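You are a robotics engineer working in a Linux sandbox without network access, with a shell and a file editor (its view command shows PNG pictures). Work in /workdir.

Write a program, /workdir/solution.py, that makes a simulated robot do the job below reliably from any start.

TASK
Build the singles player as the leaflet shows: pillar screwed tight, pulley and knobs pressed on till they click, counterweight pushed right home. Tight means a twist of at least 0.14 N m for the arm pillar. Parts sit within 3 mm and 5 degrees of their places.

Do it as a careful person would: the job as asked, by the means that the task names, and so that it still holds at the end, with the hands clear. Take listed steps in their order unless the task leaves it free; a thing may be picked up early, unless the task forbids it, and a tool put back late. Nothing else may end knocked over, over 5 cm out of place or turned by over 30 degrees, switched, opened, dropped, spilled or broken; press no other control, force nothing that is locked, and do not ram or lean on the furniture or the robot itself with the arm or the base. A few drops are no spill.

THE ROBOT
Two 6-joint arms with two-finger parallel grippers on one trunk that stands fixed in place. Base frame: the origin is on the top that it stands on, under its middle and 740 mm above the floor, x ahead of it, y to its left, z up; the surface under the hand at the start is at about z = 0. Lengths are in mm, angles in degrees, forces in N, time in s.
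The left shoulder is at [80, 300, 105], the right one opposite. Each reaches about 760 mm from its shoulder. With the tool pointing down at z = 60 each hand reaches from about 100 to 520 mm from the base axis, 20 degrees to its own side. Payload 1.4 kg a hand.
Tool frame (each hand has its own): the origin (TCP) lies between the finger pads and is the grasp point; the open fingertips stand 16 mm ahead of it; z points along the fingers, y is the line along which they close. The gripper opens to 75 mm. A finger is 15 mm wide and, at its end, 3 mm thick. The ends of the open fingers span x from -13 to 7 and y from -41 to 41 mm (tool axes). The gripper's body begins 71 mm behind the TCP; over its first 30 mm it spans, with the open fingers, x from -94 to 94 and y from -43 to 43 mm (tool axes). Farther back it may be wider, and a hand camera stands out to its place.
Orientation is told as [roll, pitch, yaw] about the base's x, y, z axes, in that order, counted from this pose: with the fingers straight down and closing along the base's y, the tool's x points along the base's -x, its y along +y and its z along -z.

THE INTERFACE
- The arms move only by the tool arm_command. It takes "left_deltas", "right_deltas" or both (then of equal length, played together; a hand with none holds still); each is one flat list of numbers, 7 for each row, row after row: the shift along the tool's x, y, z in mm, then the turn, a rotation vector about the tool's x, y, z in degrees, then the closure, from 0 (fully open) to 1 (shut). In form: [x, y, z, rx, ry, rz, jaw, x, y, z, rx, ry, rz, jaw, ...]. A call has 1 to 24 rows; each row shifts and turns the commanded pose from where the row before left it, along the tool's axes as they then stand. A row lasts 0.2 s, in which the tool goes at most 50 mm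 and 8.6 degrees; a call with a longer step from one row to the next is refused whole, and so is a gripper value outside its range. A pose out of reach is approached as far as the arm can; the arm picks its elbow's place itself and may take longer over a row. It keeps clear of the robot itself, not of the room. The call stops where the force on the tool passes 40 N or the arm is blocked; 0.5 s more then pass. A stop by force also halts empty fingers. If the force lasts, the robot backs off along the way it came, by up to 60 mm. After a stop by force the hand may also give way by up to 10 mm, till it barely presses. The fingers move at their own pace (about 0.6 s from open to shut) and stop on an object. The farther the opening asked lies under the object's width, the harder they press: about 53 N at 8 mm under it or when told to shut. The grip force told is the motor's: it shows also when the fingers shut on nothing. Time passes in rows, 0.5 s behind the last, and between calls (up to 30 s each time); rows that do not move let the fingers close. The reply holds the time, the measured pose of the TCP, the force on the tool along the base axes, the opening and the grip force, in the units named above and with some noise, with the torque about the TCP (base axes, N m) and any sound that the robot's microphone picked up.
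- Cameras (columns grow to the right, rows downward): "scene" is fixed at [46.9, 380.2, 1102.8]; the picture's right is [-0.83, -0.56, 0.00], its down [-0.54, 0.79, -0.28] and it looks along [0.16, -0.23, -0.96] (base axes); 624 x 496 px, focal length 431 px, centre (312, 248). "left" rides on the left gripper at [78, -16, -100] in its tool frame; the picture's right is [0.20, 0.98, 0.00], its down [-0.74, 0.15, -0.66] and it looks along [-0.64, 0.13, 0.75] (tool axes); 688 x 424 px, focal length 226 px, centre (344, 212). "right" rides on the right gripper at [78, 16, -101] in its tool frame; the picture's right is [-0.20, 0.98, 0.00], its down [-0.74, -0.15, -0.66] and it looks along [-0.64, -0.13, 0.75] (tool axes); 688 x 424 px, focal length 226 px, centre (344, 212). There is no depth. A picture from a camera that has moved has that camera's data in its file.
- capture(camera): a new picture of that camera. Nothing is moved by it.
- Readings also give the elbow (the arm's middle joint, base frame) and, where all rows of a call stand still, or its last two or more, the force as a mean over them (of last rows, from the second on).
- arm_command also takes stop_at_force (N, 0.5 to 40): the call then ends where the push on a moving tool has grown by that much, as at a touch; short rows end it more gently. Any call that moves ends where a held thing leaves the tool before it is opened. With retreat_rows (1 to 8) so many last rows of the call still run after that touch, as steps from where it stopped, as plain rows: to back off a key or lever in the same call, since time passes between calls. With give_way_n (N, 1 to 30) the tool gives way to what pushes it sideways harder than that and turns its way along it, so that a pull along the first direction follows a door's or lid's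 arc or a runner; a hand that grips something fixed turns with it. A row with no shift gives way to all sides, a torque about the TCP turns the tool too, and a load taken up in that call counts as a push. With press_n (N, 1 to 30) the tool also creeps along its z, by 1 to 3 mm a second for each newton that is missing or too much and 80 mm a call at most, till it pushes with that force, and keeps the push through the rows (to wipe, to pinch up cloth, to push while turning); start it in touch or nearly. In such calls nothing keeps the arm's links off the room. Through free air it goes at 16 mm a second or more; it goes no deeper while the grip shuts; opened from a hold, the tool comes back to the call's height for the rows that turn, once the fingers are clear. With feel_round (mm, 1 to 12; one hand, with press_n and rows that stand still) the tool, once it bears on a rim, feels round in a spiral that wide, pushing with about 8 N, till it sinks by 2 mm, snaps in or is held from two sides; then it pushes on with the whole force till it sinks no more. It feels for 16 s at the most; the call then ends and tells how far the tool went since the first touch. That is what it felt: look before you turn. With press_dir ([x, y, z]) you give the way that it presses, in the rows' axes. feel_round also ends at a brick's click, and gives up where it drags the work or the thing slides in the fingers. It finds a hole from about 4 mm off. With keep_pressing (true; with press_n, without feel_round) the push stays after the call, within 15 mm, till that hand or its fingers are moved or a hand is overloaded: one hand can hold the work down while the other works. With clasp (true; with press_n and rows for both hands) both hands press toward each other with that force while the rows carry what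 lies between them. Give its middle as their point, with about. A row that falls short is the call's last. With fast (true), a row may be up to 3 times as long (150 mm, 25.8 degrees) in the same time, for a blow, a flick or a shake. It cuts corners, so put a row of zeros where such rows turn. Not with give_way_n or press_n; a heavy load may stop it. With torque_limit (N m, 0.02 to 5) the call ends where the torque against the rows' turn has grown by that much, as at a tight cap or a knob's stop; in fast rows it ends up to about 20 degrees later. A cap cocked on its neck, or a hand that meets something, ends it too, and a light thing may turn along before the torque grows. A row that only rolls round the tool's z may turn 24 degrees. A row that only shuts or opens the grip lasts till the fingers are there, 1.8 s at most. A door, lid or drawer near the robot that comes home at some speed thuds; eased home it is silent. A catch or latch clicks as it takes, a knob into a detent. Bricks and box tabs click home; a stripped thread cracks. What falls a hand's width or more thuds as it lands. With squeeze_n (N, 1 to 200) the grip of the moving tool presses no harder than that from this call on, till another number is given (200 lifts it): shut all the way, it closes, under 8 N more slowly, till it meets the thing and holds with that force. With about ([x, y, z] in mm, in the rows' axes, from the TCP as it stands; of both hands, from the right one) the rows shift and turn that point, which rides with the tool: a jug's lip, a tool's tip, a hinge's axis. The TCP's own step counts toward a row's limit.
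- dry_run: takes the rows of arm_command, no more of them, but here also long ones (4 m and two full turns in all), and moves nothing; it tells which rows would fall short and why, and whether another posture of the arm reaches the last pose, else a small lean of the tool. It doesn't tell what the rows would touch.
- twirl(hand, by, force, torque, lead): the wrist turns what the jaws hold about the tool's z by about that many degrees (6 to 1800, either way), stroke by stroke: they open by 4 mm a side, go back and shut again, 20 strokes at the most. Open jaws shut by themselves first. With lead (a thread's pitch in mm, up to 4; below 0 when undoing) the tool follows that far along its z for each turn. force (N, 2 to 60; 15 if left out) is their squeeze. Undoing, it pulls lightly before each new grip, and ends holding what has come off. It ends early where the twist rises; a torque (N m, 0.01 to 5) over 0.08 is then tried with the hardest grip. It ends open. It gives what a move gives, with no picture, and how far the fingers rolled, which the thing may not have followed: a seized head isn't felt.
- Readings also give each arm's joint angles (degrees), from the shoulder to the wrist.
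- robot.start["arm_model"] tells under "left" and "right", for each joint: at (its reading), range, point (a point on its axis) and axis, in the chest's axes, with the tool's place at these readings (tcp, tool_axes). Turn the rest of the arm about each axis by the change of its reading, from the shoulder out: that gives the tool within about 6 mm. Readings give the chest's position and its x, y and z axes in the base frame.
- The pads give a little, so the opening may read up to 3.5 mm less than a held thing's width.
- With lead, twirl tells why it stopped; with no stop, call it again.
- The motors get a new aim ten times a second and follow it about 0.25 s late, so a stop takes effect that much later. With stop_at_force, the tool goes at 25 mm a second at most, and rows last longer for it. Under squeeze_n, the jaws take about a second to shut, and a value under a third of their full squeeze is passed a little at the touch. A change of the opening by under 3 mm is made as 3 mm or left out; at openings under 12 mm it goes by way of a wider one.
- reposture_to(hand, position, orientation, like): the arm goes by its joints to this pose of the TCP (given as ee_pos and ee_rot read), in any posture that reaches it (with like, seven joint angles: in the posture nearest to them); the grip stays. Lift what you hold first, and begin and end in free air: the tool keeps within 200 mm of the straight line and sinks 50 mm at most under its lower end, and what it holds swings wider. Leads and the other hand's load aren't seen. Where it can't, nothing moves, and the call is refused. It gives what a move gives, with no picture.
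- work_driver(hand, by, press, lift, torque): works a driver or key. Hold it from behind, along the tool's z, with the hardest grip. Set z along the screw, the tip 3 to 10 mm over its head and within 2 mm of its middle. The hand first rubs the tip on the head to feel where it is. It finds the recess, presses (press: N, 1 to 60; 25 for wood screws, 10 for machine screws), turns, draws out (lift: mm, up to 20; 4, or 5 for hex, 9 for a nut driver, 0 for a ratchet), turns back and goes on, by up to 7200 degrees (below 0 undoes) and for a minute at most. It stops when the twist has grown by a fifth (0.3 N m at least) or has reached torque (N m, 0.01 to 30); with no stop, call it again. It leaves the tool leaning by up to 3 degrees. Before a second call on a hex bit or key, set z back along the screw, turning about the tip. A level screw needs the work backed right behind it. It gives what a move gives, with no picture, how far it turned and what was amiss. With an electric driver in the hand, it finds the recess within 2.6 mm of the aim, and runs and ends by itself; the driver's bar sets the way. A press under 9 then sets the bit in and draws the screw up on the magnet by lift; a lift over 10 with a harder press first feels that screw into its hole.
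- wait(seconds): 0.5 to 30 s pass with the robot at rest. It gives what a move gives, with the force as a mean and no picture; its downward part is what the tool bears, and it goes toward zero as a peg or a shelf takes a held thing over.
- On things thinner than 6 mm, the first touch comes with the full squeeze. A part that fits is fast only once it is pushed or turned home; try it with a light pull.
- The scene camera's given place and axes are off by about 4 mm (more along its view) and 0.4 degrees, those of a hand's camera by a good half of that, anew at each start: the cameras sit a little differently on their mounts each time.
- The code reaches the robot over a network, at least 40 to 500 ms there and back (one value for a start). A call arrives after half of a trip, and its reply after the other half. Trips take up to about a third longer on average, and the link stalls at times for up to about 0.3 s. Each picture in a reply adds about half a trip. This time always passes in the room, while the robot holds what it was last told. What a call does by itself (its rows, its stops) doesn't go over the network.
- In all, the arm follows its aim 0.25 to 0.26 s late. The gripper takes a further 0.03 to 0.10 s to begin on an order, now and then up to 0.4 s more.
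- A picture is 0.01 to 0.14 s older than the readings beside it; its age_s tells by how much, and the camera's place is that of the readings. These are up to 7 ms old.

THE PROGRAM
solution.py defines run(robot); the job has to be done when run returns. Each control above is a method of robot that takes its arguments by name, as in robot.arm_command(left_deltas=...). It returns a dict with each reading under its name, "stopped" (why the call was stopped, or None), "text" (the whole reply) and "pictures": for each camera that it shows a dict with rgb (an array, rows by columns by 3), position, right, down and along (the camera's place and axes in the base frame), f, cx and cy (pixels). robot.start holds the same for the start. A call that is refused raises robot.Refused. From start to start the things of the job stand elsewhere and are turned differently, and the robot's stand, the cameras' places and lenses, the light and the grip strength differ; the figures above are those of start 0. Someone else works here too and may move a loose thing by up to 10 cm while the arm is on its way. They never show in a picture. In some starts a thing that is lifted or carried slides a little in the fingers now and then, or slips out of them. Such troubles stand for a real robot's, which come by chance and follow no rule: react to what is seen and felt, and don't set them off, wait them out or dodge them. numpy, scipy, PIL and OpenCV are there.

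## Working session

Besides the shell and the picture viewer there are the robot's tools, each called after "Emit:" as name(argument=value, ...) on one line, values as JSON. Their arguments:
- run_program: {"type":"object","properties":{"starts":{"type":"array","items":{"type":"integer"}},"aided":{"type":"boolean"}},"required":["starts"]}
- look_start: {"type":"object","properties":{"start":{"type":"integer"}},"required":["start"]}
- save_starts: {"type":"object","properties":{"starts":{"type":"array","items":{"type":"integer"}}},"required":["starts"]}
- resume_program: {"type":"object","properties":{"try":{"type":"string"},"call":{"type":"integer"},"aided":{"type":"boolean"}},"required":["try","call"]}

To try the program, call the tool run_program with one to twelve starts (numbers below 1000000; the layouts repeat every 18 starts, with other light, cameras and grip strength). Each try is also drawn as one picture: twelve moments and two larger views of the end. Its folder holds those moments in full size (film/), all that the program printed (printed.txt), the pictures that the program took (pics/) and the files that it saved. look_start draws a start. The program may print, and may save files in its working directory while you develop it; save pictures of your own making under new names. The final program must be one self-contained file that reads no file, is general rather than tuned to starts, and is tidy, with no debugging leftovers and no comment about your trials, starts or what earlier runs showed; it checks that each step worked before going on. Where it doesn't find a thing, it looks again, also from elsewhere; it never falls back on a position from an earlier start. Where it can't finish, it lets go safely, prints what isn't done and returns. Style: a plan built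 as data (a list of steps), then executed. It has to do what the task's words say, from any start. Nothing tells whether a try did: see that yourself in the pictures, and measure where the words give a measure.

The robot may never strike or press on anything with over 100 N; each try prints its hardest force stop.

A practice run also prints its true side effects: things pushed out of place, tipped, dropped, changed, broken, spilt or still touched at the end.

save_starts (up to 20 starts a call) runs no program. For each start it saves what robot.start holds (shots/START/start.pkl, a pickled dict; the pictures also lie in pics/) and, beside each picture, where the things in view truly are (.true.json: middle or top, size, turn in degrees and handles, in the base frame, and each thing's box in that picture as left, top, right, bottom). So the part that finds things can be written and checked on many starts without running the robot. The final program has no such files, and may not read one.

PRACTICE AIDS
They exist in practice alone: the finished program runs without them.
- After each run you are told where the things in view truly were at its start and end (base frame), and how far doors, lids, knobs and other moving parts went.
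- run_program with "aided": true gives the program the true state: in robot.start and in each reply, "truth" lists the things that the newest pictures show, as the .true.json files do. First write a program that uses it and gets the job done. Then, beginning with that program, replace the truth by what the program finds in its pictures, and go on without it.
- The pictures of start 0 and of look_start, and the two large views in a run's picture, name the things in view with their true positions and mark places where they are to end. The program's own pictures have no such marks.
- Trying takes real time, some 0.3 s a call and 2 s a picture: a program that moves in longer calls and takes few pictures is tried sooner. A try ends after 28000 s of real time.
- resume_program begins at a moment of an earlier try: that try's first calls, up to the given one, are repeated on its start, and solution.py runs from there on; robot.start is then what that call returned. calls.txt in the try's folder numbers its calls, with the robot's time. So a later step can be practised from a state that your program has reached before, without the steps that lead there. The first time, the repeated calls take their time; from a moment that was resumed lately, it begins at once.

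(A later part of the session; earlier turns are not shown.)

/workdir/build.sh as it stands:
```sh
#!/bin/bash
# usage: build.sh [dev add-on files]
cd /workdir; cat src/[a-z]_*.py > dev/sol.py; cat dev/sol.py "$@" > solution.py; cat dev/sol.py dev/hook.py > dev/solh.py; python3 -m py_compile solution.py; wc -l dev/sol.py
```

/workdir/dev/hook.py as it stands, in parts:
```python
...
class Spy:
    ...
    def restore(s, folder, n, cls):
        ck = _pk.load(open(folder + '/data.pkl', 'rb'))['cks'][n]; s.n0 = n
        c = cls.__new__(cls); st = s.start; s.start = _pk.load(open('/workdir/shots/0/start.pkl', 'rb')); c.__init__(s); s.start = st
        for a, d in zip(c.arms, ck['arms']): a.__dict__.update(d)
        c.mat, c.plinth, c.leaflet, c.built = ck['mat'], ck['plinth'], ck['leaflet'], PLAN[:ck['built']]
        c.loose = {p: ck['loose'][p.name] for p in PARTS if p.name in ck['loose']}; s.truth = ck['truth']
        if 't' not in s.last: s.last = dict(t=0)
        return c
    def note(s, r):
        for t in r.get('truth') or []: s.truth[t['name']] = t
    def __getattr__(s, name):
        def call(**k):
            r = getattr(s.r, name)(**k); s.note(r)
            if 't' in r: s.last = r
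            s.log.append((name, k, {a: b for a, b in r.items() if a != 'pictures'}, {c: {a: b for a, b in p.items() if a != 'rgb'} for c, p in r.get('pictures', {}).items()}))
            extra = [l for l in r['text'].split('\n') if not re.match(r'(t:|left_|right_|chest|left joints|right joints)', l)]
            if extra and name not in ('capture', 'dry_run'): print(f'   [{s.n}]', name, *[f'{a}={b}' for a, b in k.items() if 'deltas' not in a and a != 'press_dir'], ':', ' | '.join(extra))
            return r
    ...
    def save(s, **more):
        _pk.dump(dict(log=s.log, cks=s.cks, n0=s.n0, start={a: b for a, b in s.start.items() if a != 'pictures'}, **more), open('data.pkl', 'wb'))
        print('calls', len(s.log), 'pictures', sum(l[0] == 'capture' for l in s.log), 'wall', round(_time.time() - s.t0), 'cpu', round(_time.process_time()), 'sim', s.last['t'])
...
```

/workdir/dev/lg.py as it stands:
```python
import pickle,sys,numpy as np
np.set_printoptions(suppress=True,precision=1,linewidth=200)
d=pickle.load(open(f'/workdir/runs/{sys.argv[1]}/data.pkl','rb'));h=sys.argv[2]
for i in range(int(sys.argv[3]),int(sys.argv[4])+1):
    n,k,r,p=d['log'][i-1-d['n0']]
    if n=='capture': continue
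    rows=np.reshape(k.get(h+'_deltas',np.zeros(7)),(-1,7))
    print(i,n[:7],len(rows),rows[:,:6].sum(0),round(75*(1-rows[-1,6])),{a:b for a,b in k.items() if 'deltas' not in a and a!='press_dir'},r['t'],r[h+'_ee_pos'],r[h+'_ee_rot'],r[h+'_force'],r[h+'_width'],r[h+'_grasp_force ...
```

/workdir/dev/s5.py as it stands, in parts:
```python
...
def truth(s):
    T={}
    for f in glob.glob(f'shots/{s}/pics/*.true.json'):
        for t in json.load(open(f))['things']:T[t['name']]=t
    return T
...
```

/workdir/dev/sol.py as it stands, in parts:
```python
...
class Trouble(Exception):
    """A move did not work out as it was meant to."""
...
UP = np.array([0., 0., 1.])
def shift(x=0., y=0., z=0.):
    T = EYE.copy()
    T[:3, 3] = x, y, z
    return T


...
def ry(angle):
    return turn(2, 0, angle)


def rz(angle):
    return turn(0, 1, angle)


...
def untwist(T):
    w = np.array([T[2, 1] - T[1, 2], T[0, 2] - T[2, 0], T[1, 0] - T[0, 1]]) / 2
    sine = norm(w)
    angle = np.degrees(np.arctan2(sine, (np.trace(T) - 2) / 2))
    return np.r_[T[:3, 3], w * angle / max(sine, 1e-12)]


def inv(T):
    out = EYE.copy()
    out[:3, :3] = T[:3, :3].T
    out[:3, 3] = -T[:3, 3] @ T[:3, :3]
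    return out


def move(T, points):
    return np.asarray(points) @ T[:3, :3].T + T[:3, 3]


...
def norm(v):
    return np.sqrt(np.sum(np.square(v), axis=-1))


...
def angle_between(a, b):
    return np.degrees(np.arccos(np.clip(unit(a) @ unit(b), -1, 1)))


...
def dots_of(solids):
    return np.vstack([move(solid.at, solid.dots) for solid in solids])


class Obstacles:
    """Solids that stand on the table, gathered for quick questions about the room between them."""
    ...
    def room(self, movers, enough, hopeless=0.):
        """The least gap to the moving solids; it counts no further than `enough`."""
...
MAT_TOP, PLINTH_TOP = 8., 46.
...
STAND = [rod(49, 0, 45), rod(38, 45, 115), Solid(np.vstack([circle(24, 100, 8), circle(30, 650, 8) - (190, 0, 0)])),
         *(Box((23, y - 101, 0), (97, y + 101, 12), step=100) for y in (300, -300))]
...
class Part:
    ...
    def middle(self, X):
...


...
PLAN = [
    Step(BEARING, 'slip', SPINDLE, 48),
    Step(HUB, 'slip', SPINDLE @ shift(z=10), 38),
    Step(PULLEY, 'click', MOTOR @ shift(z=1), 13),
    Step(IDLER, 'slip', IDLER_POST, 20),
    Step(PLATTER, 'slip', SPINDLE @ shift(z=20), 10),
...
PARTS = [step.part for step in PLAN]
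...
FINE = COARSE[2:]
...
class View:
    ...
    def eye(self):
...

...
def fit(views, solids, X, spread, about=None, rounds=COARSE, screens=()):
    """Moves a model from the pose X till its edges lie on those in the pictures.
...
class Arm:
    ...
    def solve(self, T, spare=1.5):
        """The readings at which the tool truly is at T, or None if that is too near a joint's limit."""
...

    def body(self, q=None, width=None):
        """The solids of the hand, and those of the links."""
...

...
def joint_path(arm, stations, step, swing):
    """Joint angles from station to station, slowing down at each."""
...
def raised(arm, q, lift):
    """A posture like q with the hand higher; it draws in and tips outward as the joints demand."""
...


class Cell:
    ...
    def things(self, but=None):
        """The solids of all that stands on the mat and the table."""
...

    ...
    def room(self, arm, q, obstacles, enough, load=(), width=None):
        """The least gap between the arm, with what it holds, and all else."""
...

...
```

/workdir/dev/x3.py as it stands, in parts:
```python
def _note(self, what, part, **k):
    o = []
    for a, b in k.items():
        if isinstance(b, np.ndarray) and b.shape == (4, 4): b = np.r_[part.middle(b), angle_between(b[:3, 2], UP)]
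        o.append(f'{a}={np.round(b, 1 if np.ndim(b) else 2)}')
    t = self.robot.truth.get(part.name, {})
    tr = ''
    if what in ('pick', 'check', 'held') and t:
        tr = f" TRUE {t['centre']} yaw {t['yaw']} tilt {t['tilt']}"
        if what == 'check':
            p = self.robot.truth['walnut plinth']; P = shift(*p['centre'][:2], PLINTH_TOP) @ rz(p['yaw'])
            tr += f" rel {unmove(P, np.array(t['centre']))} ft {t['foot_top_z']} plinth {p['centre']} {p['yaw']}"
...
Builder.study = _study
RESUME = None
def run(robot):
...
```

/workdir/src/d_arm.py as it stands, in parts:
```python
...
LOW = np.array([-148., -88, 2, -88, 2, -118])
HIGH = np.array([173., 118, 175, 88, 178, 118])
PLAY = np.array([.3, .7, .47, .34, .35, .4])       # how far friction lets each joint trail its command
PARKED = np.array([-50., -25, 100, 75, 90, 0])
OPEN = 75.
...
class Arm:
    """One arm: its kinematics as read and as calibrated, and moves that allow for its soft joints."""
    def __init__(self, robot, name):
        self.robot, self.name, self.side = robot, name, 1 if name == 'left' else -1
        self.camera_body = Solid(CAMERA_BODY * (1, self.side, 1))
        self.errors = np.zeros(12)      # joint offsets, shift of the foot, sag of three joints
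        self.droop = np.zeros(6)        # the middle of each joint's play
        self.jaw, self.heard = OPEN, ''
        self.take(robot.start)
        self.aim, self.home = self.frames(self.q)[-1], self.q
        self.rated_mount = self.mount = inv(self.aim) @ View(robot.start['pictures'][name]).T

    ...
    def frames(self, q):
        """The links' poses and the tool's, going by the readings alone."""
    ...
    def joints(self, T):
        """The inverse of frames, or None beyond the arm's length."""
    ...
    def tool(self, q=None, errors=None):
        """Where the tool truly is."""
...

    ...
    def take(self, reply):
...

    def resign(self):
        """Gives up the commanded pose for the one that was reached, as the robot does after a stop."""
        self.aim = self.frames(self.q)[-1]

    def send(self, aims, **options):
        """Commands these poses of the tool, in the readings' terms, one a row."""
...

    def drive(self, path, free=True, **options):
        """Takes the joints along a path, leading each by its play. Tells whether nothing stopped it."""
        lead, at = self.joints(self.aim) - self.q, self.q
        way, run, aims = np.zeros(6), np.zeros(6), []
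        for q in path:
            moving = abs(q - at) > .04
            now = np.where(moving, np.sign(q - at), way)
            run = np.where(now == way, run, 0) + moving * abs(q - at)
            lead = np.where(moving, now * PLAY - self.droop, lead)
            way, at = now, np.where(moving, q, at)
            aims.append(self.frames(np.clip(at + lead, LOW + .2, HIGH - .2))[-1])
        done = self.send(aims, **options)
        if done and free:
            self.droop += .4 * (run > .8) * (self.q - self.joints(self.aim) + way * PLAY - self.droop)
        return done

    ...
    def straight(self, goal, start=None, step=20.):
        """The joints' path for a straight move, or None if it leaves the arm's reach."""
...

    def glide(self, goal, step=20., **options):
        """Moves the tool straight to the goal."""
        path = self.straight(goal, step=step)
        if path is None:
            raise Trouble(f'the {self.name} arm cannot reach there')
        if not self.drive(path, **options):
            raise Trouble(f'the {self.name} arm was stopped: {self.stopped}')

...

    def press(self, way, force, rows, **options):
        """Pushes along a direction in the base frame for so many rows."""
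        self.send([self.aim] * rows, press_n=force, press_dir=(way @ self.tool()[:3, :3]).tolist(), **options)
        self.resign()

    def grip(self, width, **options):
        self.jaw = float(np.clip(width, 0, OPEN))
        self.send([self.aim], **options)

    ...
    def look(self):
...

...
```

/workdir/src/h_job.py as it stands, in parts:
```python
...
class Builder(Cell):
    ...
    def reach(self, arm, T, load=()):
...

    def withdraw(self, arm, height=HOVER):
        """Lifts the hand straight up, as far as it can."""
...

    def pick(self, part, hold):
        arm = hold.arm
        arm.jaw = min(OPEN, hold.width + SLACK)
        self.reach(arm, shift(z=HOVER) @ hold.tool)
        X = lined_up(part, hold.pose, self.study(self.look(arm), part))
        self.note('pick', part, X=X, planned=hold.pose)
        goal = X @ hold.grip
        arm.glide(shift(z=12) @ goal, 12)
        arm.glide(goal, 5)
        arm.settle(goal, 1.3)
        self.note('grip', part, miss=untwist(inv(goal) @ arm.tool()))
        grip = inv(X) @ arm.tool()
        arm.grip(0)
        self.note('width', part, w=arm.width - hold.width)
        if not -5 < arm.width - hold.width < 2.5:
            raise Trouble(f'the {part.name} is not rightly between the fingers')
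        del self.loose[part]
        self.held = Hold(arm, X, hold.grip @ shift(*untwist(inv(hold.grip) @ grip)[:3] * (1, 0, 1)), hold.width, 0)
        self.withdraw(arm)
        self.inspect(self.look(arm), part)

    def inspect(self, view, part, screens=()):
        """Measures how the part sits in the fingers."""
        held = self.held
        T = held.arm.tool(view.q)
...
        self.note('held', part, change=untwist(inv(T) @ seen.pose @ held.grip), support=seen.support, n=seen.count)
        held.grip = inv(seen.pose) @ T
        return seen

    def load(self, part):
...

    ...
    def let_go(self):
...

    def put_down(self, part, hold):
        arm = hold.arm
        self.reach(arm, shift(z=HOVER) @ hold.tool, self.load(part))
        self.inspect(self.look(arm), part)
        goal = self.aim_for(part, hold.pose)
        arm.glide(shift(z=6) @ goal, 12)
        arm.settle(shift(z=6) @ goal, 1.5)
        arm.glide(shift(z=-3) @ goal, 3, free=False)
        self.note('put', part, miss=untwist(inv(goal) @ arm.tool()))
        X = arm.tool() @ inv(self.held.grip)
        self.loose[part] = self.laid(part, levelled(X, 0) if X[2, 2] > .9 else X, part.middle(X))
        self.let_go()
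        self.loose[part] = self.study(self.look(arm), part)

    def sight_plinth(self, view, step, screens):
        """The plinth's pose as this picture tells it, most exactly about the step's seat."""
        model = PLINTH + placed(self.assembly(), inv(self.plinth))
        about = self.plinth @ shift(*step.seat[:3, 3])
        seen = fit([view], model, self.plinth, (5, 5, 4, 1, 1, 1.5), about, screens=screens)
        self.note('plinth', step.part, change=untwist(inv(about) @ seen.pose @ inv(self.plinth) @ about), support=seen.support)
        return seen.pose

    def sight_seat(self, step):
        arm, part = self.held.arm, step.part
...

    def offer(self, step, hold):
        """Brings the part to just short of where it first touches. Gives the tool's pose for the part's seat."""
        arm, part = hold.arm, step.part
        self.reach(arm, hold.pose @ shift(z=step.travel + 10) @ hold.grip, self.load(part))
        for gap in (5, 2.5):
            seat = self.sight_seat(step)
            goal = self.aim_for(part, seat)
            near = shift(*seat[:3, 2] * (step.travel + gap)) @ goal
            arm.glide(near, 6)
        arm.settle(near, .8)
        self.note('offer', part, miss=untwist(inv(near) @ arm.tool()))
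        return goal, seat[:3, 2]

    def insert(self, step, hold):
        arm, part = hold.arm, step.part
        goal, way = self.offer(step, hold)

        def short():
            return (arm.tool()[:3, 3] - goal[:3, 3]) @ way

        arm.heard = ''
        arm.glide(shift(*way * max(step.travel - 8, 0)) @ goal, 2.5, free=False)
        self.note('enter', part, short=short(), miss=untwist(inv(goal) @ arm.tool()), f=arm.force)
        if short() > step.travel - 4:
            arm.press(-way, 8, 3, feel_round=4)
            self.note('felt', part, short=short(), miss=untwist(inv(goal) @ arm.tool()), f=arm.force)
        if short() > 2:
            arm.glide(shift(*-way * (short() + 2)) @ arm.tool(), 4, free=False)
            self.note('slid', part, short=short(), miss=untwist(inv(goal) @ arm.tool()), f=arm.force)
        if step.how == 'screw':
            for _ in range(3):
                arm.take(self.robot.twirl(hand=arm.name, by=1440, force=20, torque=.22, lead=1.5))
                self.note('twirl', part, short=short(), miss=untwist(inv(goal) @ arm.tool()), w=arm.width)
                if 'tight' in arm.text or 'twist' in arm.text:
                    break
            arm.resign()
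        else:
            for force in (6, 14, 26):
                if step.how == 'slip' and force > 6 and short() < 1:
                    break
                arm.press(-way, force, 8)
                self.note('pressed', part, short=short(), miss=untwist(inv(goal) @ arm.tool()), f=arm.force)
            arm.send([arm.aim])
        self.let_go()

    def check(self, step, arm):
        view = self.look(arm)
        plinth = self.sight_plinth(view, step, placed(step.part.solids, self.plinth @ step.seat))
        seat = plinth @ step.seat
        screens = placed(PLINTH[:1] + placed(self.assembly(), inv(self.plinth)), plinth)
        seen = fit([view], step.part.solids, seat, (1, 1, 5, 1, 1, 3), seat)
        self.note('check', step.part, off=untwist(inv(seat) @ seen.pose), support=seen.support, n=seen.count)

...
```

```bash
cd /workdir; python3 - <<'EOF'
s=open('src/d_arm.py').read()
s=s.replace("""PARKED =""","""STIFFNESS = np.array([80., 80, 80, 10, 10, 10])    # of the joints, in N m a radian
PARKED =""",1)
s=s.replace('''    def drive(self, path, free=True, **options):
        """Takes the joints along a path, leading each by its play. Tells whether nothing stopped it."""
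        lead, at = self.joints(self.aim) - self.q, self.q
''','''    def drive(self, path, strain=None):
        """Takes the joints along a path, leading each by its play and, in touch, by the strain that it is to bear."""
        lead, at = np.clip(self.joints(self.aim) - self.q + self.droop - self.strain, -PLAY, PLAY) - self.droop, self.q
        self.strain = np.zeros(6) if strain is None else strain
''')
s=s.replace('''            aims.append(self.frames(np.clip(at + lead, LOW + .2, HIGH - .2))[-1])
        done = self.send(aims, **options)
        if done and free:''','''            aims.append(self.frames(np.clip(at + lead + self.strain, LOW + .2, HIGH - .2))[-1])
        done = self.send(aims)
        if done and strain is None:''')
s=s.replace("""        self.jaw, self.heard = OPEN, ''""","""        self.strain = np.zeros(6)       # how far the command leads each joint for the sake of a push
        self.jaw, self.heard = OPEN, ''""")
s=s.replace("""        self.aim = self.frames(self.q)[-1]

    def send""","""        self.aim, self.strain = self.frames(self.q)[-1], np.zeros(6)

    def send""")
s=s.replace('''    def glide(self, goal, step=20., **options):
        """Moves the tool straight to the goal."""
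        path = self.straight(goal, step=step)
        if path is None:
            raise Trouble(f'the {self.name} arm cannot reach there')
        if not self.drive(path, **options):
''','''    def glide(self, goal, step=20., force=None):
        """Moves the tool straight to the goal, pushing there with the force if one is given."""
        path = self.straight(goal, step=step)
        if path is None:
            raise Trouble(f'the {self.name} arm cannot reach there')
        strain = None
        if force is not None:
            levers = np.array([self.tool(self.q + row)[:3, 3] for row in np.eye(6)]) - self.tool()[:3, 3]
            strain = np.degrees(np.degrees(levers / 1000) @ force / STIFFNESS)
        if not self.drive(path, strain):
''')
a=s.index("    def press(self");b=s.index("    def grip(self")
s=s[:a]+'''    def push(self, goal, way, most, beyond=1.5):
        """Goes on along `way` till it is past the goal or pushes with `most`. Gives how far it stays short.

        The tool keeps the goal's orientation but follows whatever guides it sideways.
        """
        force, was = 0., None
        for _ in range(20):
            at = self.tool()[:3, 3]
            short = (goal[:3, 3] - at) @ way
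            if was is not None:
                if short < -beyond or force >= most:
                    break
                force = np.clip(force + .65 * (stride - was + short), 0, most)
            stride, was = np.clip(short + 3, 5, 10), short
            self.glide(shift(*at + stride * way - goal[:3, 3]) @ goal, 4, force * way)
            self.trace(short, force)
        return short

    def ease(self):
        """Ends a push where the tool stands."""
        self.drive([self.q] * 2, np.zeros(6))

    def recentre(self):
        """Makes the present pose the commanded one, after a call that has moved the command by itself."""
        roll, pitch, yaw = Rotation.from_matrix((self.frames(self.q)[-1] @ ry(180))[:3, :3]).as_euler('xyz', degrees=True)
        self.resign()
        self.take(self.robot.reposture_to(hand=self.name, position=self.aim[:3, 3].tolist(), orientation=[roll, pitch, yaw]))

'''+s[b:]
open('src/d_arm.py','w').write(s)

s=open('src/h_job.py').read()
a=s.index("    def insert(self");b=s.index("    def check(self")
s=s[:a]+'''    def insert(self, step, hold):
        arm, part = hold.arm, step.part
        for attempt in range(4):
            goal, way = self.offer(step, hold, attempt)
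            arm.heard = ''
            short = arm.push(goal, -way, 5)
            self.note('enter', part, short=short, miss=untwist(inv(goal) @ arm.tool()), f=arm.force, T=1)
            if short < step.travel - 3.5:
                break
            arm.ease()
            self.sight_seat(step)
            arm.glide(shift(*way * 6) @ arm.tool(), 4, 0 * way)
        else:
            raise Trouble('no entry')
        if step.how == 'screw':
            arm.ease()
            for _ in range(3):
                arm.take(self.robot.twirl(hand=arm.name, by=1440, force=20, torque=.22, lead=1.5))
                self.note('twirl', part, miss=untwist(inv(goal) @ arm.tool()), w=arm.width, T=1)
                if 'tight' in arm.text or 'twist' in arm.text:
                    break
            arm.recentre()
        else:
            if step.how != 'slip' or short > 1:
                short = arm.push(goal, -way, 24, 4)
                self.note('pressed', part, short=short, miss=untwist(inv(goal) @ arm.tool()), f=arm.force, T=1)
            arm.ease()
            self.sight_seat(step)
        self.let_go()

'''+s[b:]
s=s.replace("""    def offer(self, step, hold):""","""    def offer(self, step, hold, again):""")
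s=s.replace("""        self.reach(arm, hold.pose @ shift(z=step.travel + 10) @ hold.grip, self.load(part))
""","""        if not again:
            self.reach(arm, hold.pose @ shift(z=step.travel + 10) @ hold.grip, self.load(part))
""")
s=s.replace("""        arm.glide(shift(z=-3) @ goal, 3, free=False)
""","""        arm.push(goal, -UP, 3, 3)
        arm.ease()
""")
s=s.replace("""        seen = fit([view], part.solids, T @ inv(held.grip), (2, .7, 2, .15, .15, .15), T, screens=screens)
        self.note('held', part, change=untwist(inv(T) @ seen.pose @ held.grip), support=seen.support, n=seen.count)
        held.grip = inv(seen.pose) @ T
""","""        seen = fit([view], part.solids, T @ inv(self.taken), (2, .7, .25, .15, .15, .15), T, screens=screens)
        free = fit([view], part.solids, seen.pose, (5, 5, 5, .15, .15, .15), T, FINE, screens=screens)
        self.note('held', part, change=untwist(inv(T) @ seen.pose @ self.taken)[:3], free=untwist(inv(T) @ free.pose @ self.taken)[:3], support=seen.support, n=seen.count)
        held.grip = inv(seen.pose) @ T
""")
s=s.replace("""        self.withdraw(arm)
        self.inspect(self.look(arm), part)
""","""        self.taken = self.held.grip
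        self.withdraw(arm)
        self.inspect(self.look(arm), part)
""")
s=s.replace("""        return seen.pose

    def sight_seat""","""        if seen.support < .4:
            raise Trouble('the plinth is not where it was')
        return seen.pose

    def sight_seat""")
open('src/h_job.py','w').write(s)

s=open('dev/x3.py').read()
a=s.index("def _note");b=s.index("RESUME = None")
s='''def _note(self, what, part, T=0, **k):
    o = []
    for a, b in k.items():
        if isinstance(b, np.ndarray) and b.shape == (4, 4): b = np.r_[part.middle(b), angle_between(b[:3, 2], UP)]
        o.append(f'{a}={np.round(b, 1 if np.ndim(b) else 2)}')
    t = self.robot.truth.get(part.name, {})
    tr = ''
    if (T or what in ('pick', 'check', 'held', 'offer')) and t:
        p = self.robot.truth['walnut plinth']; P = shift(*p['centre'][:2], PLINTH_TOP) @ rz(p['yaw'])
        seat = P @ PLAN[PARTS.index(part)].seat; D = dots_of(part.solids)
        rel = np.array(t['centre']) - move(seat, (D.min(0) + D.max(0)) / 2)
        tr = f" TRUE {t['centre'] if what == 'pick' or norm(rel) > 70 else 'rel' + str(rel.round(1))} yaw {t['yaw']} tilt {t['tilt']}"
        if what == 'check': tr += f" ft {t['foot_top_z']} plinth {p['centre']} {p['yaw']}"
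    print(f'[{self.robot.n} t{self.robot.last["t"]:.0f}]', part.name.split()[-1], what, *o, tr, flush=True)
Builder.note = _note
Arm.trace = lambda self, short, force: print(f'      short {short:.1f} force {force:.1f} -> read {self.force}')
def _study(self, view, part):
    X = self.loose[part]
    tilted = 3 < angle_between(X[:3, 2], UP) < 60
    f = fit([view], part.solids, X, (8, 8, .2, *((5, 5) if tilted else (.05, .05)), 5), screens=self.things(part))
    g = fit([view], part.solids, f.pose, (8, 8, 8, *((5, 5) if tilted else (.05, .05)), 5), rounds=FINE, screens=self.things(part))
    self.note('study', part, support=f.support, n=f.count, free=part.middle(g.pose) - part.middle(f.pose))
    self.views = self.views[-3:]
    return f.pose
Builder.study = _study
'''+s[b:]
open('dev/x3.py','w').write(s)
s=open('dev/hook.py').read()
s=s.replace("chest|left joints|right joints)","chest|left joints|right joints|stops so far)").replace("            if extra and","            if r['stopped']: extra.append('STOPPED ' + r['stopped'][:90])\n            if extra and")
s=s.replace("for a, d in zip(c.arms, ck['arms']): a.__dict__.update(d)","for a, d in zip(c.arms, ck['arms']): a.__dict__.update(d)")
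open('dev/hook.py','w').write(s)
EOF
./build.sh dev/hook.py dev/x3.py
```

```text
1373 dev/sol.py
```

Emit:
run_program(starts=[1,2], aided=true)

```text
start 1: the program ran to its end; ended at 133 s after 42 calls; force stops 0; side effects: none; picture: runs/012_start1/film.png
truly, at the start (base frame, mm): walnut plinth middle [360.0, 252.0, 51.0], turned 10.0 degrees; brass bearing middle [112.0, 415.0, 5.0], turned -161.0 degrees; platter hub middle [148.0, 536.0, 10.0], turned 19.0 degrees; idler wheel middle [146.0, -56.0, 9.0], turned -134.0 degrees; spoked platter middle [393.0, 615.0, 13.0], turned 178.0 degrees; singles adapter middle [236.0, -54.0, 15.0], turned 39.0 degrees; arm rest middle [450.0, -85.0, 32.0], turned -90.0 degrees; tone arm middle [358.0, 61.0, 19.0], turned -90.0 degrees; counterweight middle [355.0, -15.0, 23.0], turned -90.0 degrees; motor pulley middle [269.0, 595.0, 16.0], turned -109.0 degrees; arm pillar middle [491.0, 22.0, 21.0], turned 170.0 degrees; speed knob middle [387.0, -129.0, 17.0], turned -100.0 degrees; volume knob middle [338.0, -107.0, 17.0], turned 48.0 degrees; blue work mat middle [355.0, 260.0, 7.0], turned -90.0 degrees; singles player leaflet middle [639.0, 277.0, 133.0], turned -90.0 degrees
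truly, at the end (base frame, mm): walnut plinth middle [360.0, 252.0, 51.0], turned 10.0 degrees; brass bearing middle [100.0, 485.0, 5.0], turned -160.0 degrees; platter hub middle [148.0, 536.0, 10.0], turned 19.0 degrees; idler wheel middle [146.0, -56.0, 9.0], turned -134.0 degrees; spoked platter middle [393.0, 615.0, 13.0], turned 178.0 degrees; singles adapter middle [236.0, -54.0, 15.0], turned 39.0 degrees; arm rest middle [450.0, -85.0, 32.0], turned -90.0 degrees; tone arm middle [358.0, 61.0, 19.0], turned -90.0 degrees; counterweight middle [355.0, -15.0, 23.0], turned -90.0 degrees; motor pulley middle [269.0, 595.0, 16.0], turned -109.0 degrees; arm pillar middle [491.0, 22.0, 21.0], turned 170.0 degrees; speed knob middle [387.0, -129.0, 17.0], turned -100.0 degrees; volume knob middle [338.0, -107.0, 17.0], turned 48.0 degrees; blue work mat middle [355.0, 260.0, 7.0], turned -90.0 degrees
gauge [ 0.95 -0.11  0.    0.    0.   -0.08] [array([ 0.54,  0.08, -0.6 ,  1.57,  2.32, -1.12,  3.65, -3.34, -2.25,  0.08,  0.07,  0.33]), array([-0.04, -0.19, -0.2 ,  0.67,  0.55,  0.6 ,  2.45,  0.39, -1.91,  0.26,  0.16,  0.46])]
== checkpoint 39: built 0
[41 t130] bearing study support=0.12 n=203 free=[ 0.3 -0.4 -0.8] 
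[41 t130] bearing pick X=[114.8 413.6   5.    0. ] planned=[113.2 415.4   5.    0. ]  TRUE [100.0, 485.0, 5.0] yaw -160.0 tilt 0
   [42] arm_command : left hand out of reach, approached as far as the arm can: row 3 (row 3: the arm would meet the robot's body; short by 3.0 mm and 0.0 degrees)
TROUBLE the left arm was stopped: None
== checkpoint 42: built 0
calls 42 pictures 16 wall 166 cpu 21 sim 132.6

start 2: the program ran to its end; ended at 234 s after 134 calls; force stops 0; side effects: player hub is still touched; picture: runs/012_start2/film.png
truly, at the start (base frame, mm): walnut plinth middle [290.0, -190.0, 51.0], turned -90.0 degrees; brass bearing middle [64.0, 72.0, 5.0], turned -5.0 degrees; platter hub middle [40.0, -159.0, 10.0], turned 174.0 degrees; idler wheel middle [182.0, -450.0, 17.0], turned -2.0 degrees; spoked platter middle [340.0, 103.0, 13.0], turned -54.0 degrees; singles adapter middle [-28.0, -349.0, 7.0], turned 111.0 degrees; arm rest middle [400.0, -535.0, 32.0], turned -90.0 degrees; tone arm middle [308.0, -389.0, 19.0], turned -90.0 degrees; counterweight middle [305.0, -465.0, 23.0], turned -90.0 degrees; motor pulley middle [157.0, 124.0, 16.0], turned -91.0 degrees; arm pillar middle [451.0, -459.0, 21.0], turned -139.0 degrees; speed knob middle [359.0, -527.0, 17.0], turned -34.0 degrees; volume knob middle [269.0, -518.0, 17.0], turned 19.0 degrees
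truly, at the end (base frame, mm): walnut plinth middle [290.0, -190.0, 51.0], turned -90.0 degrees; brass bearing middle [295.0, -152.0, 92.0], turned -111.0 degrees; platter hub middle [295.0, -152.0, 110.0], turned 136.0 degrees; idler wheel middle [182.0, -450.0, 17.0], turned -2.0 degrees; spoked platter middle [340.0, 103.0, 13.0], turned -54.0 degrees; singles adapter middle [-28.0, -349.0, 7.0], turned 111.0 degrees; arm rest middle [400.0, -535.0, 32.0], turned -90.0 degrees; tone arm middle [308.0, -389.0, 19.0], turned -90.0 degrees; counterweight middle [305.0, -465.0, 23.0], turned -90.0 degrees; motor pulley middle [157.0, 124.0, 16.0], turned -91.0 degrees; arm pillar middle [451.0, -459.0, 21.0], turned -139.0 degrees; speed knob middle [359.0, -527.0, 17.0], turned -34.0 degrees; volume knob middle [269.0, -518.0, 17.0], turned 19.0 degrees; blue work mat middle [305.0, -190.0, 7.0], turned -90.0 degrees; singles player leaflet middle [584.0, -174.0, 133.0], turned -92.0 degrees
.4 -0.1  0.   0.1]  TRUE rel[-2.1 -1.1 42. ] yaw 135.0 tilt 0
      short 40.0 force 0.0 -> read [ 2.7  1.4 11.4]
      short 39.0 force 5.0 -> read [ 1.3  0.6 15.4]
[105 t204] hub enter short=38.62 miss=[ -4.9   1.2 -38.3   0.   -0.8  -0.1] f=[ 1.3  0.6 15.4]  TRUE rel[-1.1 -1.1 41. ] yaw 135.0 tilt 1
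[107 t205] hub held change=[ 0.7 -0.6 -1.1] free=[ 2.  -0.3 -3.6] support=0.45 n=450  TRUE rel[-1.1 -1.1 41. ] yaw 135.0 tilt 1
[107 t205] hub plinth change=[-1.  -0.9 -0.8 -0.7  0.1  0.1] support=0.65 
[109 t207] hub held change=[ 0.7 -0.5 -1.2] free=[ 2.1 -0.3 -3.7] support=0.47 n=450  TRUE rel[-0.1 -0.1 46. ] yaw 135.0 tilt 1
[109 t207] hub plinth change=[-0.5 -0.3 -0.4 -0.6  0.2  0. ] support=0.63 
[111 t209] hub held change=[ 0.7 -0.6 -1.1] free=[ 2.1 -0.3 -3.6] support=0.44 n=450  TRUE rel[-0.1 -0.1 42. ] yaw 135.0 tilt 0
[111 t209] hub plinth change=[-0.2 -0.3 -0.3 -0.6  0.2 -0.1] support=0.65 
[117 t216] hub offer miss=[ 0.6  0.2  0.6  0.3 -0.3 -0.1]  TRUE rel[-1.1 -1.1 42. ] yaw 135.0 tilt 1
      short 39.8 force 0.0 -> read [-1.4 -1.2  9.7]
      short 38.6 force 5.0 -> read [-0.7  0.4 15.8]
[119 t219] hub enter short=38.44 miss=[ -4.2  -0.6 -38.2  -0.2  -0.7   0.1] f=[-0.7  0.4 15.8]  TRUE rel[-2.1 -1.1 41. ] yaw 135.0 tilt 1
[121 t220] hub held change=[ 0.6 -0.6 -1.1] free=[ 2.  -0.3 -3.6] support=0.45 n=450  TRUE rel[-2.1 -1.1 41. ] yaw 135.0 tilt 1
[121 t220] hub plinth change=[-0.5 -0.5 -0.6 -0.7  0.2 -0.1] support=0.65 
[123 t222] hub held change=[ 0.7 -0.6 -1.2] free=[ 2.  -0.3 -3.6] support=0.46 n=450  TRUE rel[-1.1 -1.1 46. ] yaw 135.0 tilt 1
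[123 t222] hub plinth change=[-0.8 -0.4 -0.1 -0.7  0.2 -0.1] support=0.63 
[125 t224] hub held change=[ 0.7 -0.5 -1.1] free=[ 2.  -0.3 -3.7] support=0.44 n=450  TRUE rel[-1.1 -0.1 42. ] yaw 135.0 tilt 0
[125 t224] hub plinth change=[-1.  -1.1 -0.6 -0.7  0.1  0.1] support=0.65 
[129 t228] hub offer miss=[-0.6  0.  -0.1  0.  -0.2 -0.4]  TRUE rel[-1.1 -0.1 42. ] yaw 135.0 tilt 0
      short 40.7 force 0.0 -> read [0.9 2.5 9.4]
      short 39.4 force 5.0 -> read [ 1.4  1.6 16. ]
[131 t231] hub enter short=39.03 miss=[ -6.   -0.7 -38.6  -0.1  -0.3  -0.1] f=[ 1.4  1.6 16. ]  TRUE rel[-1.1 -0.1 41. ] yaw 135.0 tilt 1
[133 t232] hub held change=[ 0.7 -0.6 -1.2] free=[ 2.  -0.3 -3.6] support=0.46 n=450  TRUE rel[-1.1 -0.1 41. ] yaw 135.0 tilt 1
[133 t232] hub plinth change=[-0.2 -0.5 -0.5 -0.7  0.1 -0.1] support=0.66 
TROUBLE no entry
== checkpoint 134: built 1
calls 134 pictures 35 wall 397 cpu 28 sim 234.2
```

```bash
cd /workdir; head -42 runs/012_start2/printed.txt | cut -c1-200; python3 dev/lg.py 012_start2 right 55 70
```

```text
gauge [ 1.49  3.12  0.    0.    0.   -0.09] [array([ 0.51,  0.41, -0.49,  0.15,  3.57, -1.75, -1.19, -5.93,  0.38,  0.2 , -0.06,  0.38]), array([ 0.11, -0.19,  0.45, -1.  ,  0.77,  0.98, -0.22, -0.44,
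== checkpoint 36: built 0
[39 t119] bearing study support=0.65 n=203 free=[ 1.2 -1.8  3.2] 
[39 t119] bearing pick X=[62.9 76.1  5.1  0. ] planned=[67.5 70.9  5.   0. ]  TRUE [64.0, 72.0, 5.0] yaw -5.0 tilt 0
[46 t127] bearing grip miss=[-0.1  0.3 -4.   0.   0.1  0.3] 
[47 t128] bearing width w=-1.1 
[49 t130] bearing held change=[-1.3 -0.8 -0.2] free=[ 0.3 -0.5 -2.8] support=0.67 n=142  TRUE [63.0, 74.0, 42.0] yaw -6.0 tilt 0
[51 t136] bearing held change=[-0.6 -0.8 -0.1] free=[ 1.5 -0.3 -3.9] support=0.59 n=137  TRUE rel[-2.1 -2.1 59. ] yaw -109.0 tilt 2
[51 t136] bearing plinth change=[ 0.1 -0.1 -0.1 -0.7  0.3 -0.2] support=0.76 
[53 t137] bearing held change=[-0.6 -0.8 -0.1] free=[ 1.8 -0.2 -4.3] support=0.58 n=137  TRUE rel[-2.1 -3.1 57. ] yaw -109.0 tilt 1
[53 t137] bearing plinth change=[-0.2 -0.3 -0.4 -0.7  0.3 -0.1] support=0.77 
[55 t140] bearing offer miss=[ 0.3  0.2  0.5  0.4 -0.2 -0. ]  TRUE rel[-2.1 -2.1 55. ] yaw -109.0 tilt 1
      short 49.9 force 0.0 -> read [0.6 1.7 6.5]
      short 42.7 force 1.8 -> read [ 1.8  1.4 11.7]
      short 42.3 force 5.0 -> read [ 1.1  0.5 15.7]
[58 t144] bearing enter short=41.96 miss=[ -4.6  -0.2 -41.7  -0.1  -0.5  -0. ] f=[ 1.1  0.5 15.7]  TRUE rel[-3.1 -2.1 48. ] yaw -111.0 tilt 4
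      short 42.0 force 0.0 -> read [ 2.1  0.2 12.1]
      short 42.4 force 6.8 -> read [-1.2  0.4 13.7]
      short 41.6 force 12.7 -> read [ 1.3  0.8 22. ]
      short 40.8 force 18.7 -> read [ 0.5 -0.4 24.7]
      short 36.9 force 22.7 -> read [-0.2  0.6 30.3]
      short 35.3 force 24.0 -> read [ 0.9  1.6 27.6]
[64 t154] bearing pressed short=27.61 miss=[ -4.7   0.7 -27.2  -0.   -1.3   0.1] f=[ 0.9  1.6 27.6]  TRUE rel[-1.1 -0.1 43. ] yaw -112.0 tilt 19
[66 t155] bearing held change=[-1.8 -0.8 -0.1] free=[ 0.1 -0.7 -4. ] support=0.38 n=134  TRUE rel[-1.1 -0.1 43. ] yaw -112.0 tilt 18
[66 t155] bearing plinth change=[-0.  -0.7 -0.6 -0.8  0.1 -0.1] support=0.73 
[69 t158] bearing plinth change=[-0.5 -0.7 -0.3 -0.8  0.2  0.1] support=0.69 
[69 t158] bearing check off=[-0.6  0.7 10.4 -0.4 -0.2  0. ] support=0.13 n=203  TRUE rel[-1.1 -0.1 43. ] yaw -112.0 tilt 18 ft [83.0, 104.0] plinth [290.0, -190.0, 51.0] -90.0
== checkpoint 69: built 1
[72 t166] hub study support=0.55 n=508 free=[-0.5 -1.   1.9] 
[72 t166] hub pick X=[  42.7 -156.6    5.5    0. ] planned=[  43.2 -160.1    5.     0. ]  TRUE [40.0, -159.0, 10.0] yaw 174.0 tilt 0
[79 t174] hub grip miss=[-0.8 -0.1 -1.8 -0.3  0.5 -0.3] 
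[80 t176] hub width w=-2.7 
[82 t177] hub held change=[ 0.7 -0.6 -1.1] free=[ 1.7 -0.4 -3.1] support=0.52 n=450  TRUE [38.0, -156.0, 51.0] yaw 174.0 tilt 1
[84 t182] hub held change=[ 0.7 -0.6 -1.1] free=[ 2.  -0.3 -3.6] support=0.44 n=450  TRUE rel[-1.1 -5.1 48. ] yaw 135.0 tilt 1
[84 t182] hub plinth change=[-0.5 -0.4 -0.5 -0.7  0.3 -0.1] support=0.63 
[86 t184] hub held change=[ 0.7 -0.6 -1.1] free=[ 1.9 -0.3 -3.4] support=0.45 n=450  TRUE rel[-0.1 -3.1 45. ] yaw 135.0 tilt 1
[86 t184] hub plinth change=[-1.8 -1.1 -0.6 -0.8  0.2  0.1] support=0.63 
[92 t190] hub offer miss=[-0.7  0.3  0.1  0.2 -0.1  0.2]  TRUE rel[-0.1 -0.1 42. ] yaw 135.0 tilt 0
      short 40.5 force 0.0 -> read [ 3.   1.3 11.9]
      short 40.0 force 5.0 -> read [ 2.2  2.1 17.6]
[94 t193] hub enter short=38.91 miss=[ -5.9  -1.1 -38.5   0.2  -0.3  -0.1] f=[ 2.2  2.1 17.6]  TRUE rel[-0.1 -0.1 42. ] yaw 136.0 tilt 1
[96 t194] hub held change=[ 0.7 -0.6 -1.1] free=[ 2.  -0.3 -3.6] support=0.46 n=450  TRUE rel[-0.1 -0.1 42. ] yaw 135.0 tilt 1
55 arm_com 1 [-0.2 -2.4 -2.2  0.9 -0.5 -0. ] 0 {} 139.8 [293.9, -154.0, 117.0] [0.9, -6.7, 30.9] [1.7, 0.0, 1.4] 25.8 60.2 
56 arm_com 4 [ 1.8 -0.7 12.7 -0.8  0.5 -0.2] 0 {} 141.3 [294.0, -154.6, 109.8] [1.3, -6.5, 31.1] [0.6, 1.7, 6.5] 25.8 60.3 
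57 arm_com 4 [ 2.2  0.3  9.9 -0.   0.5  0.7] 0 {} 142.9 [293.7, -154.6, 109.3] [1.3, -6.9, 31.0] [1.8, 1.4, 11.7] 25.8 60.0 
58 arm_com 4 [ 2.6 -0.   5.  -0.   0.9  0.1] 0 {} 144.4 [293.5, -154.6, 109.0] [1.4, -7.1, 30.9] [1.1, 0.5, 15.7] 25.8 59.7 
59 arm_com 4 [-2.9  0.7 -6.9  0.6 -1.4 -0.5] 0 {} 145.9 [293.1, -153.9, 109.4] [1.3, -7.5, 31.1] [2.1, 0.2, 12.1] 25.8 60.0 
60 arm_com 4 [ 5.1  0.1  9.4 -0.   2.   0.2] 0 {} 147.4 [292.3, -153.9, 108.6] [1.3, -7.6, 30.9] [-1.2, 0.4, 13.7] 25.8 59.9 
61 arm_com 4 [ 5.5 -0.   9.3 -0.   1.8  0.1] 0 {} 148.9 [292.5, -154.2, 107.8] [1.3, -7.5, 30.9] [1.3, 0.8, 22.0] 25.5 60.2 
62 arm_com 4 [ 4.6 -0.1  9.3 -0.   1.7 -0.1] 0 {} 150.5 [291.3, -155.2, 104.0] [1.3, -6.8, 30.7] [0.5, -0.4, 24.7] 25.5 60.0 
63 arm_com 4 [ 3.4 -0.8  9.2 -0.   0.7 -0.8] 0 {} 152.0 [291.1, -154.8, 102.4] [1.2, -6.8, 31.0] [-0.2, 0.6, 30.3] 25.5 60.0 
64 arm_com 4 [ 1.   0.9  3.3 -0.7  0.3  1.2] 0 {} 153.5 [294.7, -152.7, 94.6] [1.3, -7.8, 30.8] [0.9, 1.6, 27.6] 25.5 60.1 
65 arm_com 2 [-16.9   0.6 -37.4   0.1  -7.2  -0.1] 0 {} 154.6 [297.1, -152.4, 100.0] [1.6, -8.6, 30.6] [-1.3, 0.4, 5.7] 25.5 59.9 
67 arm_com 1 [0. 0. 0. 0. 0. 0.] 39 {} 156.3 [296.6, -152.5, 96.5] [1.5, -7.9, 30.6] [-0.2, 0.1, 2.5] 38.4 0.0 
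68 arm_com 5 [-12.5   1.5 -53.1  -0.   -2.5  -0.1] 39 {} 158.0 [296.0, -152.3, 137.5] [1.7, -8.0, 30.5] [-0.2, 0.4, -2.9] 38.4 0.0 
70 arm_com 24 [214.2 201.5  34.9  -8.5   2.7 -38.1] 63 {} 164.7 [41.6, -160.0, 67.4] [0.4, -8.0, 69.9] [-1.1, 2.3, 2.7] 62.6 0.1 
```

```bash
cd /workdir; cat > dev/x4.py <<'EOF'
def run(robot):
    spy = Spy(robot); c = Cell(spy)
    for arm in c.arms: arm.drive(joint_path(arm, [arm.q, raised(arm, arm.q, 90), PARKED], 36, 7))
    arm = c.arms[0]; rng = np.random.default_rng(1); out = []
    stand = Obstacles(STAND[:3])
    while len(out) < 420:
        mast = len(out) >= 300
        T = (shift(rng.uniform(-20, 160), rng.uniform(-20, 180), rng.uniform(5, 90)) if mast else shift(60, 300) @ rz(rng.uniform(-110, 110)) @ shift(rng.uniform(60, 220), 0, rng.uniform(5, 90))) @ rz(rng.uniform(-180, 180)) @ ry(rng.uniform(-45, 45)) @ ry(180)
        q = arm.solve(T, 3)
        if q is None: continue
        hand, links = arm.body(q, 75); own = Obstacles(links[:2]).room(hand, 100, -50); st = stand.room(hand + links[1:], 100, -50)
        if not (-12 < st < 35 and own > 40 if mast else -12 < own < 35 and st > 40): continue
        path = [arm.frames(p)[-1] for p in joint_path(arm, [arm.q, raised(arm, q, 100), q], 150, 30)]
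        rows = []; at = arm.aim
        for P in path: rows += [*untwist(inv(at) @ P), 0]; at = P
        try: r = spy.r.dry_run(left_deltas=[float(x) for x in rows])
        except spy.Refused as e: print(e); continue
        out.append((q, own, st, len(path), r['text']))
    def lag(): return (arm.joints(arm.aim) - arm.q).round(2)
    print(lag())
    for k in range(3):
        arm.glide(shift(0, 0, 20 * (-1) ** k) @ arm.tool()); print('lag', lag(), arm.q); t = spy.last['t']
        arm.recentre(); print('recentred', spy.last['t'] - t, lag(), arm.q)
        arm.send([arm.aim]); print('still', lag())
    arm.press = None
    arm.send([arm.aim] * 6, press_n=4); print('pressed in air', lag()); arm.recentre(); print('recentred', lag())
    for k in range(3): arm.glide(shift(0, 0, 20 * (-1) ** k) @ arm.tool()); print('lag', lag(), arm.q)
    spy.save(out=out)
EOF
./build.sh dev/hook.py dev/x4.py
```

```text
1373 dev/sol.py
```

Emit:
run_program(starts=[2])

```text
start 2: the program ran to its end; ended at 115 s after 436 calls; force stops 0; side effects: none; picture: runs/013_start2/film.png
truly, at the start (base frame, mm): walnut plinth middle [290.0, -190.0, 51.0], turned -90.0 degrees; brass bearing middle [64.0, 72.0, 5.0], turned -5.0 degrees; platter hub middle [40.0, -159.0, 10.0], turned 174.0 degrees; idler wheel middle [182.0, -450.0, 17.0], turned -2.0 degrees; spoked platter middle [340.0, 103.0, 13.0], turned -54.0 degrees; singles adapter middle [-28.0, -349.0, 7.0], turned 111.0 degrees; arm rest middle [400.0, -535.0, 32.0], turned -90.0 degrees; tone arm middle [308.0, -389.0, 19.0], turned -90.0 degrees; counterweight middle [305.0, -465.0, 23.0], turned -90.0 degrees; motor pulley middle [157.0, 124.0, 16.0], turned -91.0 degrees; arm pillar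 middle [451.0, -459.0, 21.0], turned -139.0 degrees; speed knob middle [359.0, -527.0, 17.0], turned -34.0 degrees; volume knob middle [269.0, -518.0, 17.0], turned 19.0 degrees
truly, at the end (base frame, mm): walnut plinth middle [290.0, -190.0, 51.0], turned -90.0 degrees; platter hub middle [40.0, -159.0, 10.0], turned 174.0 degrees; idler wheel middle [182.0, -450.0, 17.0], turned -2.0 degrees; spoked platter middle [340.0, 103.0, 13.0], turned -54.0 degrees; singles adapter middle [-28.0, -349.0, 7.0], turned 111.0 degrees; arm rest middle [400.0, -535.0, 32.0], turned -90.0 degrees; tone arm middle [308.0, -389.0, 19.0], turned -90.0 degrees; counterweight middle [305.0, -465.0, 23.0], turned -90.0 degrees; arm pillar middle [451.0, -459.0, 21.0], turned -139.0 degrees; speed knob middle [359.0, -527.0, 17.0], turned -34.0 degrees; volume knob middle [269.0, -518.0, 17.0], turned 19.0 degrees; blue work mat middle [305.0, -190.0, 7.0], turned -90.0 degrees
[-0.13 -0.16  0.43 -0.64 -0.09 -0.05]
lag [-0.33  0.44 -0.55  0.36 -0.39 -0.23] [-49.97 -22.79  93.66  79.33  90.72  -0.15]
recentred 1.0 [ 0.12 -0.01  0.01  0.01  0.16  0.11] [-50.09 -22.78  93.65  79.32  90.56  -0.25]
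still [ 0.12 -0.01  0.01  0.01  0.16  0.11]
lag [-0.05 -0.33  0.45 -0.37  0.08  0.13] [-49.92 -25.36 100.05  75.1   90.64  -0.27]
recentred 0.9000000000000057 [ 0.   -0.01  0.03 -0.02  0.    0.  ] [-49.92 -25.35 100.02  75.12  90.64  -0.27]
still [0. 0. 0. 0. 0. 0.]
lag [-0.    0.27 -0.86  0.63 -0.1  -0.18] [-49.91 -22.5   93.97  78.93  90.74  -0.1 ]
recentred 1.0 [-0.07  0.1  -0.09  0.09  0.02  0.03] [-49.84 -22.6   94.06  78.84  90.73  -0.12]
still [-0.07  0.1  -0.09  0.09  0.02  0.03]
pressed in air [ 0.16  0.05 -3.48  3.44  0.13  0.23]
recentred [-0.09  0.   -0.   -0.   -0.05 -0.08]
lag [ 0.06  0.39 -0.81  0.63  0.03  0.05] [-50.13 -20.06  91.07  79.58  90.59  -0.38]
lag [-0.17 -0.71  0.85 -0.55 -0.08  0.02] [-49.9  -22.45  96.98  75.67  90.7   -0.35]
lag [-0.19  0.32 -0.61  0.38  0.06 -0.08] [-49.89 -19.88  90.53  79.94  90.56  -0.25]
calls 16 pictures 0 wall 160 cpu 4 sim 115.4
```

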